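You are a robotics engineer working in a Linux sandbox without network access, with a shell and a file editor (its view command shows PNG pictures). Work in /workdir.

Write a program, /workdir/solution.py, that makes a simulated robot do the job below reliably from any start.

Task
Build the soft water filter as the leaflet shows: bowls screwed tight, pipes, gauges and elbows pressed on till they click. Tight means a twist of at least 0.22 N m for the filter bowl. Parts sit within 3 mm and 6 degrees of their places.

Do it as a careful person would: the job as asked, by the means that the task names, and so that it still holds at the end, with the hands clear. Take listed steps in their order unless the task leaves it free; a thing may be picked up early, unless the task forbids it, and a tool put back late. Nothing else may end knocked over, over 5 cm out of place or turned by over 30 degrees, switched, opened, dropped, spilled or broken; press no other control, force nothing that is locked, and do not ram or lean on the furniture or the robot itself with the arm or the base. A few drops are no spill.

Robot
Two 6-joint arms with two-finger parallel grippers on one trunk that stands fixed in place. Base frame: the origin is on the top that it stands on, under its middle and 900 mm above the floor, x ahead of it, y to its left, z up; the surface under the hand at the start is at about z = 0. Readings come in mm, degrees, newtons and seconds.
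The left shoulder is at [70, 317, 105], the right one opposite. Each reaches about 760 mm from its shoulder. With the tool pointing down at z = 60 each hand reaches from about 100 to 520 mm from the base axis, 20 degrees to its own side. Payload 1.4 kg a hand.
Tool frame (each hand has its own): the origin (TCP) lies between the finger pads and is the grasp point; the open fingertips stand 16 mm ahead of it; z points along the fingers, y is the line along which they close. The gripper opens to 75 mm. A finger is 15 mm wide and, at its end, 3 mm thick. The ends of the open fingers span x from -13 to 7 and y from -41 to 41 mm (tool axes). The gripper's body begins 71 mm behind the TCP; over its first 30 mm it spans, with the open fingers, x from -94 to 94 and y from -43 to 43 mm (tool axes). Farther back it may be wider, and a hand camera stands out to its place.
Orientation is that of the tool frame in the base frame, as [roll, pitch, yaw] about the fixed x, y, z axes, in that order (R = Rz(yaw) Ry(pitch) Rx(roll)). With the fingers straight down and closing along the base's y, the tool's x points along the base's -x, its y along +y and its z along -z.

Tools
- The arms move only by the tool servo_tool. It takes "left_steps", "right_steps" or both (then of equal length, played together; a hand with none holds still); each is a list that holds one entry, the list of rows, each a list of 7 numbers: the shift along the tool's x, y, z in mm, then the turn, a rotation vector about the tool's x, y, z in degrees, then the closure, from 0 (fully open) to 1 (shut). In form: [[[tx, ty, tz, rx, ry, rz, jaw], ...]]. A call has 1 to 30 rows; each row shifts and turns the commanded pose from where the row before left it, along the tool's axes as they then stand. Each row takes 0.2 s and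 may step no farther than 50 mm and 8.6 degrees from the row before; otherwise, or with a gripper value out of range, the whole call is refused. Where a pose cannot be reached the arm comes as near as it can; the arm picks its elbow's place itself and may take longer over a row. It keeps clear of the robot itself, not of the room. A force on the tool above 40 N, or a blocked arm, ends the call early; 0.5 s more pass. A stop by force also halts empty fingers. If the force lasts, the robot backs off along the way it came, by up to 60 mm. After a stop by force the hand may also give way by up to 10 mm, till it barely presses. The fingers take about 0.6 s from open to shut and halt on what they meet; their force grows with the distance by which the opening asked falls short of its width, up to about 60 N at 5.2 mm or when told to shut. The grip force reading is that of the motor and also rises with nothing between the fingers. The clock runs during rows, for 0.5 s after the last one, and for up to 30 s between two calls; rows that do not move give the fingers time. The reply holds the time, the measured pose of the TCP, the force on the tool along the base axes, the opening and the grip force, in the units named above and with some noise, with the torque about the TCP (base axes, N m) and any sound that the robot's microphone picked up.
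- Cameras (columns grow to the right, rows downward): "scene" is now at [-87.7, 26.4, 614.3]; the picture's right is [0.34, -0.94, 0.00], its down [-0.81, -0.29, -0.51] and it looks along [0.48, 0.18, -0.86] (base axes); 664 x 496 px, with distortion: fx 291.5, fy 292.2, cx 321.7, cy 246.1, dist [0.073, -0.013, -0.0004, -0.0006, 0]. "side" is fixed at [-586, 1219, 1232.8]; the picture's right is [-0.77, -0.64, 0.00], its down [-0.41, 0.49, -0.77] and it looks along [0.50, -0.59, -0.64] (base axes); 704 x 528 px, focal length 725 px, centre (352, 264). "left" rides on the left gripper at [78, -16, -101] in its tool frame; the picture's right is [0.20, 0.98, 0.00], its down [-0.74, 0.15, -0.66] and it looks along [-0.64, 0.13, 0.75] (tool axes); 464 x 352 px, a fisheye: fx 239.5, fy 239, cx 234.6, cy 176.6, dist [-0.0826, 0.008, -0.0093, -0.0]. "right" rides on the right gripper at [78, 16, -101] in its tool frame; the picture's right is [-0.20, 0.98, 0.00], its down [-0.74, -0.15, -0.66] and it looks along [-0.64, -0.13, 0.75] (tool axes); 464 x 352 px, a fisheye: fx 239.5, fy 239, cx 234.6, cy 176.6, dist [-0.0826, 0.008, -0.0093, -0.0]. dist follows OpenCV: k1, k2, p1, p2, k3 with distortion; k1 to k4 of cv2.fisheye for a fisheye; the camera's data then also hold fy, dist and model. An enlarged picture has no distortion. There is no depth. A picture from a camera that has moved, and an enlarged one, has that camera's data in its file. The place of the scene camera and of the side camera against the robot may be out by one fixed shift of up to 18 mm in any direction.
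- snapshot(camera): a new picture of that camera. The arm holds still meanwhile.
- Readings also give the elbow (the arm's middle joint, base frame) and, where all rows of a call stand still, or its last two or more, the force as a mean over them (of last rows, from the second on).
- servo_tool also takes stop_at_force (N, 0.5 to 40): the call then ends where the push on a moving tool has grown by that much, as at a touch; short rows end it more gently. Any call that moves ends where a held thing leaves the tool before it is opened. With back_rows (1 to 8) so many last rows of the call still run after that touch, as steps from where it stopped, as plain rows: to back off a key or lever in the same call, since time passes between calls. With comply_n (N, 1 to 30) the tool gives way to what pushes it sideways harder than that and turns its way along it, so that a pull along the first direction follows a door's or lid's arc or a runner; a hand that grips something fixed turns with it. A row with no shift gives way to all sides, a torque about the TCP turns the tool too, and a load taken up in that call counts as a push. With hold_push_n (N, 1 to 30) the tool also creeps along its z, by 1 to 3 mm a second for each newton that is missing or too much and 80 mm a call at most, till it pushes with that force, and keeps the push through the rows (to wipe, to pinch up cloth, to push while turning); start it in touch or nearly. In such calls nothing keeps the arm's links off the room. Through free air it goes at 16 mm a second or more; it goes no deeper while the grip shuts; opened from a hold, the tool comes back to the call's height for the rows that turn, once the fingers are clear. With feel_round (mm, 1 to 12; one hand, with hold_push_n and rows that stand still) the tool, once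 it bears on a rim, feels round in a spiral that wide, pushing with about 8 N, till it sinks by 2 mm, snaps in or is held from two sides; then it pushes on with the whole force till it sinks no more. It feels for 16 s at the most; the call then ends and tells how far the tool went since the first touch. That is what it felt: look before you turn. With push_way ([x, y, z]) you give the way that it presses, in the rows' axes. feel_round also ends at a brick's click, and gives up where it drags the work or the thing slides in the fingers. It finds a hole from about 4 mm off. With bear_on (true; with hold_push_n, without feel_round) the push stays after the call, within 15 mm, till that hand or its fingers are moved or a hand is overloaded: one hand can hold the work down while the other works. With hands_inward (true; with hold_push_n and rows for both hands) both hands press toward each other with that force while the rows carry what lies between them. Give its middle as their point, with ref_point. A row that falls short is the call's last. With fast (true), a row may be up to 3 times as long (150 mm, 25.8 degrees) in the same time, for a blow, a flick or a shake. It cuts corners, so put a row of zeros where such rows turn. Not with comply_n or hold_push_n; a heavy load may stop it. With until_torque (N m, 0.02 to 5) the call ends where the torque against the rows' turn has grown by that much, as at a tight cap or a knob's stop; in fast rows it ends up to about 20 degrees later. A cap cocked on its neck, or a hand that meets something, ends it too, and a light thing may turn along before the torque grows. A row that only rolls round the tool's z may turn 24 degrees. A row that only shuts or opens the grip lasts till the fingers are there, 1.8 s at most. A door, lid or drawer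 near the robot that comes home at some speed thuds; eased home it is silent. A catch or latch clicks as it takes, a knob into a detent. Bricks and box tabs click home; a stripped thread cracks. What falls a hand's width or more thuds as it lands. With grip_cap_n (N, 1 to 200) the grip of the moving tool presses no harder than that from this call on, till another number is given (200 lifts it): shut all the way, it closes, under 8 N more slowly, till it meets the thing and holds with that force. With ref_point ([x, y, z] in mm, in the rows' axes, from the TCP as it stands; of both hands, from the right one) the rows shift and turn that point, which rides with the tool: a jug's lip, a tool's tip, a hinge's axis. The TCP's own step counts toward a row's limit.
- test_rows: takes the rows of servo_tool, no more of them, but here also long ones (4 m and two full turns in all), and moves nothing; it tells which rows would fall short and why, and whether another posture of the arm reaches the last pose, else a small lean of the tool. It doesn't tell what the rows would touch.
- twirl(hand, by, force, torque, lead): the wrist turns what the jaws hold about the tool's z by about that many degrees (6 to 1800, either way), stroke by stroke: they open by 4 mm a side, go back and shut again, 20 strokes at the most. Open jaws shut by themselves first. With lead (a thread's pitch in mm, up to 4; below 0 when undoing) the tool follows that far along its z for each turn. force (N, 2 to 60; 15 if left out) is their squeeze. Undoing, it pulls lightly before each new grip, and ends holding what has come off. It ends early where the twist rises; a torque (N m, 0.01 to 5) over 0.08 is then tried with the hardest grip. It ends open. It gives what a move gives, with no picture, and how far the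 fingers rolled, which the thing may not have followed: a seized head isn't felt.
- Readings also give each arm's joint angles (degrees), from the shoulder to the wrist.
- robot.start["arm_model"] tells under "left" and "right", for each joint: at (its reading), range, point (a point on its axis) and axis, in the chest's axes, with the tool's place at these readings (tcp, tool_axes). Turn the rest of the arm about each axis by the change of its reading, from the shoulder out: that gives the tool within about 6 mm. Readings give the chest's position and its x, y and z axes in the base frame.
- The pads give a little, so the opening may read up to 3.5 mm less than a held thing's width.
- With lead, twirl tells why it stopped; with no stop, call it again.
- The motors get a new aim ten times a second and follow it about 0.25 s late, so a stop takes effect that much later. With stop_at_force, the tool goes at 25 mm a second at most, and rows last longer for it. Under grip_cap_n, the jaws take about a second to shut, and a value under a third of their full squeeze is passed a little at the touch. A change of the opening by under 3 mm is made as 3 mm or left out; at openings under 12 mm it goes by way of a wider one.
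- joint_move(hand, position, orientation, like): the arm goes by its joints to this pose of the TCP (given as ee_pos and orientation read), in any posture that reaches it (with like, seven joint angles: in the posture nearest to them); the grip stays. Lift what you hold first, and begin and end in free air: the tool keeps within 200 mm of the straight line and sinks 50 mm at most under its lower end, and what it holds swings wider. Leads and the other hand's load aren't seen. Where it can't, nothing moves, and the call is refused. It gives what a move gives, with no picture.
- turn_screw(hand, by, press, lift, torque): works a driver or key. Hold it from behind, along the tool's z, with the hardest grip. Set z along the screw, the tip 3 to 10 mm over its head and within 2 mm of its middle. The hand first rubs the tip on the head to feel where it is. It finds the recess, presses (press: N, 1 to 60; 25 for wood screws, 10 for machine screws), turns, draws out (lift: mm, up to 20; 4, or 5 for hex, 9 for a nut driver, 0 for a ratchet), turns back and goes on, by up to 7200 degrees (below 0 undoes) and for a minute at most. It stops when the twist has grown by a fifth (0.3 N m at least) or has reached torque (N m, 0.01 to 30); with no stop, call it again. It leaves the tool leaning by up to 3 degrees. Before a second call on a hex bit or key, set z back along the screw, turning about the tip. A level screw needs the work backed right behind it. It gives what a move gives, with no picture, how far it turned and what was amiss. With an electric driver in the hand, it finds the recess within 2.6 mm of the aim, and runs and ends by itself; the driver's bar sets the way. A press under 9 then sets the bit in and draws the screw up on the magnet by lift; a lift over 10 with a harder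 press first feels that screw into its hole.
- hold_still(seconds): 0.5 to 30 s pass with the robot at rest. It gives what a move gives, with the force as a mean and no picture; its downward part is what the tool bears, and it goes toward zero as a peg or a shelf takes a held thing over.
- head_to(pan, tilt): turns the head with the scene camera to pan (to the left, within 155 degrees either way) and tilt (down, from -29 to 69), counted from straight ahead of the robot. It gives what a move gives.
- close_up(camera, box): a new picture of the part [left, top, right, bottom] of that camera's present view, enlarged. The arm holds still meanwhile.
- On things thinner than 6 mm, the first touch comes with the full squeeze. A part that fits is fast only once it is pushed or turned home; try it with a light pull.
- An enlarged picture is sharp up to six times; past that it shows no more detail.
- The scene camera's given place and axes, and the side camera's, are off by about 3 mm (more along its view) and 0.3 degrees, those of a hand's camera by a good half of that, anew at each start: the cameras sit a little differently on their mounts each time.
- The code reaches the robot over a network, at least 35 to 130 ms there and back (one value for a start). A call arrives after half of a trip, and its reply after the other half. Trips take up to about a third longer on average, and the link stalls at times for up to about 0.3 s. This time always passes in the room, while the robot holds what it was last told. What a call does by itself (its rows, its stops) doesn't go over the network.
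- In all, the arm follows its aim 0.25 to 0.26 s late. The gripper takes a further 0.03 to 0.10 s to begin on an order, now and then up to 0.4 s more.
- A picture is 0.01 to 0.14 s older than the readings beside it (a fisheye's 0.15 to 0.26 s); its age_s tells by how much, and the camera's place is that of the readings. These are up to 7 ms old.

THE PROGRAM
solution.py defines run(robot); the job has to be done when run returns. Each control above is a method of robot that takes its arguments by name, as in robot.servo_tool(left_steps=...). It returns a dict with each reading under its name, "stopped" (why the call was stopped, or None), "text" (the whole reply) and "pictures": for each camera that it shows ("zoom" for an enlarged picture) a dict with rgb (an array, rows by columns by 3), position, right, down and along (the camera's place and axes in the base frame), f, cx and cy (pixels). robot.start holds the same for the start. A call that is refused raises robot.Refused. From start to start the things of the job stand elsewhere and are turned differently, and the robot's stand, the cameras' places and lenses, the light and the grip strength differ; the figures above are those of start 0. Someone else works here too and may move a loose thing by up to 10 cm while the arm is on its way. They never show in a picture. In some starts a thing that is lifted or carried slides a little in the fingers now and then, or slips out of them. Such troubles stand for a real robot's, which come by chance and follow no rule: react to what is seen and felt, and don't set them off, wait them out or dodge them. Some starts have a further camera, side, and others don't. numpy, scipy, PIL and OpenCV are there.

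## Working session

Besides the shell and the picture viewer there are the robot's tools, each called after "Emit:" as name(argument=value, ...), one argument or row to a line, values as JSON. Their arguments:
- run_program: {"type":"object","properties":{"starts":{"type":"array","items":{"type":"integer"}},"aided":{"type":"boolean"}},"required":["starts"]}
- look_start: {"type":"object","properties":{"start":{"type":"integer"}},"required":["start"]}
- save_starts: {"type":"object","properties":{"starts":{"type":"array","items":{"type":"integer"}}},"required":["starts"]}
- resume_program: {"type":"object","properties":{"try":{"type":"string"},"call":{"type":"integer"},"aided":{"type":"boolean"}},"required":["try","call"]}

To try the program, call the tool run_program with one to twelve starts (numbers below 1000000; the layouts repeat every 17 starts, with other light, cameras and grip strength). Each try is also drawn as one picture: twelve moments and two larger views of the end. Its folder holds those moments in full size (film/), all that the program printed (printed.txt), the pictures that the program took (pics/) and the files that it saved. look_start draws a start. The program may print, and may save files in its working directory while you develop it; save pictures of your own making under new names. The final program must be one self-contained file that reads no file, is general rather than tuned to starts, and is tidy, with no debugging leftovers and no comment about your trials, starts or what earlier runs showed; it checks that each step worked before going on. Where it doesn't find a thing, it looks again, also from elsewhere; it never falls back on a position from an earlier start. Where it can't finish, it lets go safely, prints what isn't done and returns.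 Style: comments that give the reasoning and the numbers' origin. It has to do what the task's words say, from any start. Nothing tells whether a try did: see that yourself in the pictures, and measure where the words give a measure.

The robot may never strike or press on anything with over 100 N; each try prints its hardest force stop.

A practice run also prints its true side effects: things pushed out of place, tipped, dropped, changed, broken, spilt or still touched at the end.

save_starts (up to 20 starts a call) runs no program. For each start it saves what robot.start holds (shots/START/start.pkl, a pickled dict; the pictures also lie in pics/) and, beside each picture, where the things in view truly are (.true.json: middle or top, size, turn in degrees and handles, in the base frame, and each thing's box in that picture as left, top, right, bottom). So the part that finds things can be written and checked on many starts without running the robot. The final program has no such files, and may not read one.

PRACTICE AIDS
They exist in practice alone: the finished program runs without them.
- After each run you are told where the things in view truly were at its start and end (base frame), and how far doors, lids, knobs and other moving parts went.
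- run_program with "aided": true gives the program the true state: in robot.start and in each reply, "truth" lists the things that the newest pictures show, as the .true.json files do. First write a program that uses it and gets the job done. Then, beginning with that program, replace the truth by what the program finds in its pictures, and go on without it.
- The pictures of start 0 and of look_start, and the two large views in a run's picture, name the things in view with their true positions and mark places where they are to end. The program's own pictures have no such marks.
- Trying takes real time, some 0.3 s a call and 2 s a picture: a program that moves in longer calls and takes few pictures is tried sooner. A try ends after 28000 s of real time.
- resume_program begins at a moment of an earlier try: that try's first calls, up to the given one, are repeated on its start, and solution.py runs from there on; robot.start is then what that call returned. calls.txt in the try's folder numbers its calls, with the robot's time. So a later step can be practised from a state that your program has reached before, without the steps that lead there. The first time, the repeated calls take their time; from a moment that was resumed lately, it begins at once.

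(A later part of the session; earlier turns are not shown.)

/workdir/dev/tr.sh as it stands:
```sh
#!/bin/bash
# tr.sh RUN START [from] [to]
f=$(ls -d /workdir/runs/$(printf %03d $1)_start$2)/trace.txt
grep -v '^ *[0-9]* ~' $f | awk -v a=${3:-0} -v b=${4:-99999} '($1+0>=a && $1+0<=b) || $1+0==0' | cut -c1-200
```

Emit:
run_program(
  starts=[44],
)

```text
start 44: the program ran to its end; ended at 177 s after 92 calls; force stops 0; side effects: cf link0 is still touched; picture: runs/029_start44/film.png
truly, at the start (base frame, mm): filter block middle [308.0, 189.0, 35.0], turned -91.0 degrees; sealing ring middle [305.0, -146.0, 19.0], turned -91.0 degrees; sediment cartridge middle [330.0, 488.0, 47.0], turned -91.0 degrees; sealing ring middle [303.0, -231.0, 19.0], turned -91.0 degrees; carbon cartridge middle [333.0, 573.0, 47.0], turned -91.0 degrees; sealing ring middle [403.0, -234.0, 19.0], turned -91.0 degrees; resin cartridge middle [328.0, 403.0, 47.0], turned -91.0 degrees; filter bowl middle [423.0, 401.0, 55.0], turned -91.0 degrees; filter bowl middle [425.0, 486.0, 55.0], turned -91.0 degrees; filter bowl middle [427.0, 571.0, 55.0], turned -91.0 degrees; inlet elbow middle [232.0, 568.0, 26.0], turned -91.0 degrees; outlet elbow middle [213.0, -227.0, 26.0], turned -91.0 degrees; pressure gauge middle [231.0, 491.0, 27.0], turned -91.0 degrees; link pipe middle [229.0, 413.0, 25.0], turned -91.0 degrees; pressure gauge middle [215.0, -149.0, 27.0], turned -91.0 degrees; link pipe middle [405.0, -144.0, 25.0], turned -91.0 degrees
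truly, at the end (base frame, mm): filter block middle [308.0, 189.0, 35.0], turned -91.0 degrees; sealing ring middle [305.0, -146.0, 19.0], turned -91.0 degrees; sediment cartridge middle [330.0, 488.0, 47.0], turned -91.0 degrees; sealing ring middle [303.0, -231.0, 19.0], turned -91.0 degrees; carbon cartridge middle [333.0, 573.0, 47.0], turned -91.0 degrees; sealing ring middle [403.0, -234.0, 19.0], turned -91.0 degrees; resin cartridge middle [328.0, 403.0, 47.0], turned -91.0 degrees; filter bowl middle [423.0, 401.0, 55.0], turned -91.0 degrees; filter bowl middle [425.0, 486.0, 55.0], turned -91.0 degrees; filter bowl middle [427.0, 571.0, 55.0], turned -91.0 degrees; inlet elbow middle [232.0, 568.0, 26.0], turned -91.0 degrees; outlet elbow middle [213.0, -227.0, 26.0], turned -91.0 degrees; pressure gauge middle [231.0, 491.0, 27.0], turned -91.0 degrees; link pipe middle [263.0, 233.0, 64.0], turned -92.0 degrees; pressure gauge middle [215.0, -149.0, 27.0], turned -91.0 degrees; link pipe middle [406.0, -144.0, 25.0], turned -91.0 degrees
Traceback (most recent call last):
  File "solution.py", line 2146, in run
    try: (globals().get('main') or _run)(R)
         ~~~~~~~~~~~~~~~~~~~~~~~~~~~~~~~^^^
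  File "solution.py", line 2168, in main
    goal=B.aim(seat,seat.entry+3)
  File "solution.py", line 1745, in aim
    arm.settle(raised(goal, height))
    ~~~~~~~~~~^^^^^^^^^^^^^^^^^^^^^^
  File "solution.py", line 992, in settle
    raise Trouble(f"the {self.side} hand does not get to its place")
<run_path>.Trouble: the left hand does not get to its place
cpu 26
```

```bash
cd /workdir/dev; ./tr.sh 29 44 50 | grep -E "FEEL|up |!|SEAT|#" | sed -E "s/\['stopped.*//; s/; the commanded pose is now the measured one//" | cut -c1-200
```

```text
  64     ! servo_tool None ['the left tool went since the first touch: [0.8, 0.0, 0.0]']
  64  FEEL [ 2.4  0.  15. ] [ 3.9 -0.2 13.5] [0.3, 1.3, 8.8] 17.4 [ 0.1 -0.5 -0.1]
  65     up [ 4.  -0.4 13.9] [-0.3, 0.6, 3.5]
  81     ! servo_tool None ['the left tool went since the first touch: [0.2, -0.5, -0.1]']
  81  FEEL [-1.7 -0.  13.6] [-0.3 -1.2  0.7] [0.0, 1.9, 8.7] 18.3 [ 0.5 -0.4  0.2]
  82     up [-0.3 -1.3  1.2] [1.8, 1.3, 3.4]
```

```bash
cd /workdir; wc -l dev/src/*; cat dev/b.sh
```

```text
    94 dev/src/a_head.py
   297 dev/src/b_shapes.py
   282 dev/src/c_vision.py
   344 dev/src/d_arm.py
   307 dev/src/e_bench.py
   195 dev/src/f_plan.py
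   585 dev/src/g_steps.py
  2104 total
#!/bin/bash
cd /workdir/dev; cat src/*.py wrap.py $1 > ../solution.py; python3 -m py_compile ../solution.py
```

```bash
cd /workdir/dev/src; cat a_head.py d_arm.py
```

```text
"""Builds the soft water filter in the order of its leaflet.

Lengths are in mm, angles in degrees, forces in N and torques in N m.
"""
import itertools
import re

import cv2
import numpy as np
from scipy.spatial import ConvexHull

# ---------------------------------------------------------------------------
# Poses (4 x 4 matrices)
# ---------------------------------------------------------------------------

X_AXIS, Y_AXIS, UP = np.eye(3)
RAD = np.pi / 180


def turn(vector):
    """The rotation matrix of a rotation vector."""
    return cv2.Rodrigues(np.asarray(vector, float) * RAD)[0]


def angle_vector(rotation):
    """The rotation vector of a rotation matrix."""
    return cv2.Rodrigues(np.ascontiguousarray(rotation))[0].ravel() / RAD


def pose(place=(0, 0, 0), rotation=None):
    result = np.eye(4)
    result[:3, 3] = place
    if rotation is not None:
        result[:3, :3] = rotation
    return result


def inverse(frame):
    return pose(-frame[:3, :3].T @ frame[:3, 3], frame[:3, :3].T)


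def apply(frame, points):
    return np.asarray(points, float) @ frame[:3, :3].T + frame[:3, 3]


def nudged(frame, step):
    """The frame shifted by step[:3] and turned about its origin by step[3:], in outer axes."""
    return pose(frame[:3, 3] + step[:3], turn(step[3:]) @ frame[:3, :3])


def difference(frame, start):
    """The step that nudges start into frame."""
    return np.r_[frame[:3, 3] - start[:3, 3], angle_vector(frame[:3, :3] @ start[:3, :3].T)]


def raised(frame, height):
    return pose(frame[:3, 3] + height * UP, frame[:3, :3])


def unit(vectors):
    return vectors / (np.linalg.norm(vectors, axis=-1, keepdims=True) + 1e-12)


def heading(vector):
    return np.arctan2(vector[1], vector[0]) / RAD


def tilt(frame):
    """The angle between the frame's z and the vertical."""
    return np.arccos(np.clip(frame[2, 2], -1, 1)) / RAD


def level(frame):
    """The frame with its tilt taken out."""
    return nudged(frame, np.r_[0, 0, 0, unit(np.cross(frame[:3, 2], UP)) * tilt(frame)])


def spun(frame, angle):
    """The frame turned about its own z."""
    return frame @ pose(rotation=turn(angle * UP))


def lever(arm):
    """Carries a step of a rigid body from one point to another that lies `arm` away."""
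    result = np.eye(6)
    result[:3, 3:] = np.cross(np.eye(3), arm).T * RAD
    return result


def spread(shift, height, lean, spin):
    """The covariance of a pose: sideways, upward, tilt and turn about the vertical."""
    return np.diag(np.square([shift, shift, height, lean, lean, spin], dtype=float))


# ---------------------------------------------------------------------------
# The arms
# ---------------------------------------------------------------------------

class Trouble(Exception):
    """A step did not go as meant; the caller may look again and repeat it."""


def hand_pose(place, yaw, pitch):
    """Fingers down, leaning by pitch toward the heading yaw; the camera is on the near side."""
    return pose(place, turn(yaw * UP) @ turn(-pitch * Y_AXIS) @ np.diag([-1., 1, -1]))


class Arm:
    """One arm: its kinematics, how its readings err, and its motion.

    The readings are up to 6 degrees off, so a Kalman filter learns from the hand camera's views
    of the block: six joint offsets, the sag of three joints, the place of the base, and a rest
    that only holds near the posture in which it was seen.
    """

    JOINTS = [0, 1, 3, 4, 5, 6]  # the third of the seven readings is a placeholder
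    OFFSETS, SAG, BASE, REST = slice(0, 6), slice(6, 9), slice(9, 15), slice(15, 24)
    PRIOR = np.array([1.5, 1.5, 1.5, 2.5, 2.5, 2.5, 0.15, 0.2, 1, 12, 12, 12, 0.4, 0.4, 0.1,
                      0.1, 0.1, 0.1, 0.15, 0.15, 0.15, 0.4, 0.4, 0.4])
    # From pressing on the block: N m per degree, and the degrees that friction holds a joint back.
    STIFFNESS = np.array([1.4, 1.4, 1.4, 0.175, 0.175, 0.175])
    FRICTION = np.array([0.18, 0.46, 0.5, 0.33, 0.3, 0.27])
    FULL_OPENING = 75.0

    def __init__(self, robot, side):
        self.robot, self.side = robot, side
        model, chest = robot.start["arm_model"][side], np.array(robot.start["chest position"])
        self.rest_joints = np.array(model["at"])[self.JOINTS]
        # The robot keeps each joint 1.5 degrees inside its range.
        self.limits = np.array(model["range"])[self.JOINTS] + (1.7, -1.7)
        self.limits[2, 0] = max(self.limits[2, 0], 20)  # a straighter elbow is hard to steer
        self.pivots = np.array(model["point"])[self.JOINTS] + chest
        self.axes = unit(np.array(model["axis"])[self.JOINTS])
        left, _, right = np.linalg.svd(np.array(model["tool_axes"]).T)
        self.rest_tool = pose(model["tcp"] + chest, left @ right)
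        self.base = self.pivots[0] * (1, 1, 0)
        self.lens = robot.start["pictures"][side]
        self.read_mount = self.mount = inverse(self.rest_tool) @ camera_pose(self.lens)
        self.errors, self.covariance = np.zeros(len(self.PRIOR)), np.diag(self.PRIOR ** 2)
        self.joints, self.lag = self.rest_joints, np.zeros(6)  # lag: commanded less read angles
        self.opening, self.balance, self.clicks = self.FULL_OPENING, np.ones(3), 0
        self.reading, self.parked = robot.start, False
        self.part = self.grip = self.held = None  # what the fingers hold, how, and its pose in the tool

    # ----- kinematics

    def chain(self, joints):
        """The tool's pose, and the joints' pivots and axes."""
        frame, pivots, axes = np.eye(4), [], []
        for pivot, axis, angle in zip(self.pivots, self.axes, joints - self.rest_joints):
            pivots.append(apply(frame, pivot))
            axes.append(frame[:3, :3] @ axis)
            rotation = turn(axis * angle)
            frame = frame @ pose(pivot - rotation @ pivot, rotation)
        return frame @ self.rest_tool, np.array(pivots), np.array(axes)

    @staticmethod
    def jacobian(point, pivots, axes):
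        return np.vstack([np.cross(axes, point - pivots).T * RAD, axes.T])

    def loads(self, joints):
        """Rough gravity torques; the filter learns their scale."""
        tool, pivots, axes = self.chain(joints)
        centres = np.array([pivots[1:3].mean(0), pivots[2:4].mean(0), pivots[3], pivots[4],
                            apply(tool, (-40, 0, -110))])
        weights = np.outer([0.009, 0.009, 0.004, 0.004, 0.007], -UP)  # N, scaled from mm to m
        return np.array([np.cross(centres[j - 1:] - pivots[j], weights[j - 1:]).sum(0) @ axes[j]
                         for j in (1, 2, 3)])

    def corrections(self, joints):
        """What to add to the read angles, and the frame in which the arm then stands."""
        rest, base = self.errors[self.REST], self.errors[self.BASE]
        angles = self.errors[self.OFFSETS] + rest[:6]
        angles[1:4] += self.errors[self.SAG] * self.loads(joints)
        return angles, nudged(pose(self.base), base + np.r_[rest[6:], 0, 0, 0]) @ pose(-self.base)

    def tool_at(self, joints):
        angles, stand = self.corrections(joints)
        return stand @ self.chain(joints + angles)[0]

    @property
    def tool(self):
        """Where the tool truly is, as far as is known."""
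        return self.tool_at(self.joints)

    def nearest(self, goal, seed=None, firmness=4.0, margin=0.0):
        """The readings within the joints' limits that bring the tool nearest to the goal.

        A degree of its turn counts as `firmness` mm.
        """
        if seed is None:  # a bent arm that faces the goal
            seed = np.array([0, 15, 90, 60, 90, 0.])
            facing = heading(self.chain(seed)[0][:3, 3] - self.base)
            seed[0] = (heading(goal[:3, 3] - self.base) - facing) * self.axes[0, 2]
        low, high = self.limits[:, 0] + margin, self.limits[:, 1] - margin
        joints, weights = seed.clip(low, high), np.repeat([1, firmness], 3)
        for _ in range(2):
            angles, stand = self.corrections(joints)
            aim = inverse(stand) @ goal
            for _ in range(15):
                tool, pivots, axes = self.chain(joints + angles)
                miss = difference(aim, tool) * weights
                slope = self.jacobian(tool[:3, 3], pivots, axes) * weights[:, None]
                for _ in range(3):
                    step = np.linalg.solve(slope.T @ slope + 0.002 * np.eye(6), slope.T @ miss)
                    stuck = ((joints <= low) & (step < 0)) | ((joints >= high) & (step > 0))
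                    if not stuck.any():
                        break
                    slope[:, stuck] = 0
                joints = (joints + step * 30 / max(30, np.abs(step).max())).clip(low, high)
                if np.abs(step).max() < 0.05:
                    break
        return joints

    def room(self, joints):
        """Degrees to the nearest joint limit."""
        return np.minimum(joints - self.limits[:, 0], self.limits[:, 1] - joints).min()

    def foot_gap(self, joints):
        """How far the hand is from where the robot stops it, lest it meet its own arm.

        By test_rows, the camera's body keeps 64 mm from the upper arm and stays over or beside
        the foot's plate, and the fingers keep 140 mm from the foot's axis.
        """
        tool, (_, shoulder, elbow, *_), _ = self.chain(joints)
        camera = apply(tool, self.read_mount[:3, 3] + (3, 0, -11))
        upward = unit(elbow - shoulder)
        beside = camera - shoulder - max(0, (camera - shoulder) @ upward) * upward
        return min(np.linalg.norm(beside) - 64, max(np.linalg.norm((camera - self.base)[:2]) - 130, camera[2] - 70),
                   np.linalg.norm((tool[:3, 3] - self.base)[:2]) - 140)

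    def solve(self, goal, seed=None):
        """The readings at which the tool is truly at the goal, or None."""
        joints = self.nearest(goal, seed)
        return joints if np.abs(difference(goal, self.tool_at(joints))).max() < 0.5 else None

    def stretch(self, joints, force, point):
        """How far to aim past the joints' angles to push down with a force at a point of the tool.

        Where the robot would refuse that aim, the push leans outward, by up to 12 degrees.
        """
        tool, pivots, axes = self.chain(joints)
        slope = self.jacobian(apply(tool, point), pivots, axes)[:3] * 1e-3 / RAD / self.STIFFNESS
        for lean in np.linspace(0, 0.21, 8):
            stretch = force * (lean * unit((tool[:3, 3] - self.base) * (1, 1, 0)) - UP) @ slope
            if not force or self.foot_gap(joints + stretch) > 10:
                break
        return stretch

    # ----- what the camera teaches

    def sensitivity(self, point):
        """How the hand's pose about a point depends on each error."""
        angles, stand = self.corrections(self.joints)
        _, pivots, axes = self.chain(self.joints + angles)
        slope = self.jacobian(point, apply(stand, pivots), axes @ stand[:3, :3].T)
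        return np.hstack([slope, slope[:, 1:4] * self.loads(self.joints), lever(point - self.base),
                          slope, np.eye(6)[:, :3]])

    def doubt(self, point):
        """The covariance of the hand's pose about a point."""
        slope = self.sensitivity(point)
        return slope @ self.covariance @ slope.T

    def slack(self, slide, swivel):
        """The covariance of what is held, which may slide and swivel between the pads."""
        tool = self.tool
        axes = lever((tool @ self.held)[:3, 3] - apply(tool, (0, 0, 10))) @ np.kron(np.eye(2), tool[:3, :3])
        return axes @ np.diag(np.square([slide, 0.6, slide, 1, swivel, 1 + swivel / 5])) @ axes.T

    def learn(self, fit, true_frame, leeway=0.0):
        """Corrects the errors by a fit of something whose pose is known to within a covariance."""
        slope = self.sensitivity(true_frame[:3, 3])
        doubt = slope @ self.covariance @ slope.T + leeway
        gain = self.covariance @ slope.T @ np.linalg.inv(doubt)
        self.errors = self.errors + gain @ difference(true_frame, fit.frame)
        left = np.linalg.inv(np.linalg.inv(doubt) + fit.information)
        self.covariance = self.covariance - gain @ (doubt - left) @ gain.T

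    def take_reading(self, tool, joints):
        """Sharpens joint readings (to 0.1 degree) by the tool's pose (to 0.1 mm)."""
        guess, pivots, axes = self.chain(joints)
        weights = np.array([0.5, 0.5, 0.5, 1, 1, 1])
        slope = self.jacobian(guess[:3, 3], pivots, axes) * weights[:, None]
        joints = joints + np.linalg.solve(slope.T @ slope + 0.3 * np.eye(6),
                                          slope.T @ (difference(tool, guess) * weights))
        moved = joints - self.joints
        keep = np.ones(len(self.errors))
        keep[self.REST] = np.exp(-np.abs(moved).max() / 15 - 0.02)
        self.errors = self.errors * keep
        self.covariance = self.covariance * np.outer(keep, keep) + np.diag((1 - keep ** 2) * self.PRIOR ** 2)
        self.joints, self.lag = joints, self.lag - moved

    def view(self, points=None, border=0.0):
        """A view from the hand: the whole picture, or one enlarged to just hold the points."""
        for _ in range(3):
            before = self.tool
            picture = take_picture(self.robot, self.side, View(self.lens, before @ self.mount), points, border)
            self.take_reading(camera_pose(picture) @ inverse(self.read_mount), self.joints)
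            # A picture is older than its reading, so it only counts once the arm has stopped creeping.
            if np.linalg.norm((self.tool - before)[:3, 3]) < 1.2:
                break
        return View(picture, self.tool @ self.mount, self.balance)

    def find_mount(self):
        """Corrects the camera's given place, some 2 mm off, by the open fingers."""
        view = View(self.view(apply(self.tool, FINGERTIPS.rows[:, :3]), 10).picture, self.read_mount)
        fit = Fit(view, FINGERTIPS, np.eye(4), spread(2, 2.5, 0.05, 0.05))
        trace("  mount", fit.frame[:3, 3], fit)
        if fit.support > 0.6:
            self.mount = inverse(fit.frame) @ self.read_mount

    # ----- motion

    @property
    def width(self):
        return self.reading[self.side + "_width"]

    @property
    def twist(self):
        """The torque on the tool about the vertical."""
        return self.reading[self.side + "_wrist_torque"][2]

    def send(self, rows, lag, **options):
        """Plays rows, which leave the command `lag` beyond the present joint readings."""
        try:
            reply = self.robot.servo_tool(**{self.side + "_steps": [rows]}, **options)
        except self.robot.Refused as refusal:
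            raise Trouble(f"the {self.side} arm refused a move: {refusal}")
        roll, pitch, yaw = reply[self.side + "_orientation"]
        rotation = turn(yaw * UP) @ turn(pitch * Y_AXIS) @ turn(roll * X_AXIS)
        self.reading, self.lag = reply, lag
        self.clicks += "snap" in reply["text"] or "click" in reply["text"]
        self.take_reading(pose(reply[self.side + "_ee_pos"], rotation),
                          np.array(reply[self.side + "_joint angles"])[self.JOINTS])
        if "commanded pose is now the measured one" in reply["text"]:
            self.lag = np.zeros(6)
        short = max(map(float, re.findall(r"short by ([\d.]+) mm", reply["text"])), default=0)
        if reply["stopped"] and "feel_round" not in options or short > 6:
            raise Trouble(f"the {self.side} arm was stopped: {reply['stopped'] or 'out of reach'}")

    def command(self, aims, pause=0):
        """Plays commanded joint angles, one set a row, and then rests for some rows."""
        closure = 1 - self.opening / self.FULL_OPENING
        rows = [self.joints + self.lag]
        for aim in [*aims, *[aims[-1]] * pause]:
            # A row may be 50 mm and 8.6 degrees long.
            step = difference(self.chain(aim)[0], self.chain(rows[-1])[0])
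            count = int(max(np.linalg.norm(step[:3]) / 45, np.linalg.norm(step[3:]) / 8)) + 1
            rows += list(np.linspace(rows[-1], aim, count + 1)[1:])
        for first in range(0, len(rows) - 1, 30):
            batch = rows[first:first + 31]
            frames = [self.chain(aim)[0] for aim in batch]
            steps = [inverse(before) @ after for before, after in zip(frames, frames[1:])]
            self.send([[*step[:3, 3].tolist(), *angle_vector(step[:3, :3]).tolist(), closure] for step in steps],
                      batch[-1] - self.joints)

    def follow(self, path, speed=25.0, stretch=0.0, pause=2, free=False):
        """Moves along a list of joint readings, at most `speed` mm a row, easing in and out.

        Each joint is aimed past its goal by its friction, and by the stretch of a push.
        The pause lets the arm settle, since a picture is up to 0.26 s old.
        free: nothing is touched on the way.
        """
        path = np.array([self.joints, *path])
        frames = [self.chain(joints)[0] for joints in path]
        steps = np.array([difference(after, before) for before, after in zip(frames, frames[1:])])
        sizes = np.maximum(np.linalg.norm(steps[:, :3], axis=1), 5 * np.linalg.norm(steps[:, 3:], axis=1))
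        marks = np.r_[0, np.cumsum(sizes + 1e-6)]
        strain = self.lag - self.lag.clip(-self.FRICTION, self.FRICTION)
        count = int(np.ceil(1.5 * marks[-1] / speed + np.abs(stretch - strain).max() / 2))
        shares = np.linspace(0, 1, count + 1)
        shares = shares ** 2 * (3 - 2 * shares)
        goals = np.array([np.interp(shares * marks[-1], marks, column) for column in path.T]).T
        drag, aims = np.zeros(6), []
        for share, before, goal in zip(shares[1:], goals, goals[1:]):
            # A joint stops within 0.15 degrees of its goal, so one that is within 0.1 is left at rest.
            drag = (drag + (goal - before) / 0.1).clip(-1, 1)
            aims.append(goal + drag * self.FRICTION + (1 - share) * strain + share * stretch)
        self.command(np.clip(aims, self.limits[:, 0], self.limits[:, 1]), pause)
        if free:
            # The lag is a sum over all rows so far, and drifts. In free air it is known: a joint
            # that has just slid lags by its friction, and one that sticks by no more.
            slid = (self.joints - path[0]) * drag > 0.1
            known = np.where(slid, np.sign(drag) * self.FRICTION, self.lag.clip(-self.FRICTION, self.FRICTION))
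            self.lag = self.lag + np.where(slid, 0.2, 0.5) * (known - self.lag).clip(-1, 1)

    def line(self, goal):
        """Joint readings along the straight way to a pose, as far as the limits let the arm follow."""
        step = difference(goal, self.tool)
        count = int(max(np.linalg.norm(step[:3]) / 12, np.linalg.norm(step[3:]) / 5)) + 1
        path = [self.joints]
        for number in range(1, count + 1):
            path.append(self.nearest(nudged(self.tool, step * number / count), path[-1], 1, 0.7))
        return path[1:]

    def move(self, goal, speed=20.0, force=0.0, free=False):
        """One straight move, ending in a downward push along the axis of what is held."""
        path = self.line(goal)
        point = np.zeros(3) if self.held is None else self.held[:3, 3]
        self.follow(path, speed, self.stretch(path[-1], force, point), free=free)

    def settle(self, goal, tolerance=0.7, tries=5):
        """Moves to a pose, and corrects till the mouth of what is held is over its place."""
        point = np.eye(4) if self.held is None else self.held
        for number in range(1, tries + 4):
            self.move(goal, 12, free=True)
            miss = difference(goal @ point, self.tool @ point)
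            if np.linalg.norm(miss * (1, 1, 0.5, 0.4, 0.4, 0.4)) < tolerance:
                return
            if number >= tries and np.linalg.norm(miss[:3]) < 4:
                return
        raise Trouble(f"the {self.side} hand does not get to its place")

    def feel(self):
        """Lets the robot feel round for the hole under what is held, pushing too lightly to make it click."""
        down = -UP @ self.tool[:3, :3]
        self.send([[0.] * 6 + [1.]] * 2, np.zeros(6), hold_push_n=8, feel_round=4, push_way=down.tolist())

    def set_fingers(self, opening, force=200):
        self.opening = float(np.clip(opening, 0, self.FULL_OPENING))
        row = [0.] * 6 + [1 - self.opening / self.FULL_OPENING]
        self.send([row] * 4, self.lag, grip_cap_n=force)


def take_picture(robot, camera, whole, points=None, border=0.0):
    """A snapshot, or a close-up of the points and a border (mm); `whole` is the camera's view."""
    if points is None:
        return robot.snapshot(camera=camera)["pictures"][camera]
    pixels = whole.project(points)
    scale = whole.picture["f"] / np.linalg.norm(points - whole.frame[:3, 3], axis=1).min()
    low, high = pixels.min(0) - border * scale, pixels.max(0) + border * scale
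    half = np.maximum(high - low, whole.size.max() / 6) / 2  # no sharper beyond six times
    middle = ((low + high) / 2).clip(20, whole.size - 20)
    corners = np.r_[(middle - half).clip(min=0), (middle + half).clip(max=whole.size)]
    return robot.close_up(camera=camera, box=corners.round().astype(int).tolist())["pictures"]["zoom"]
```

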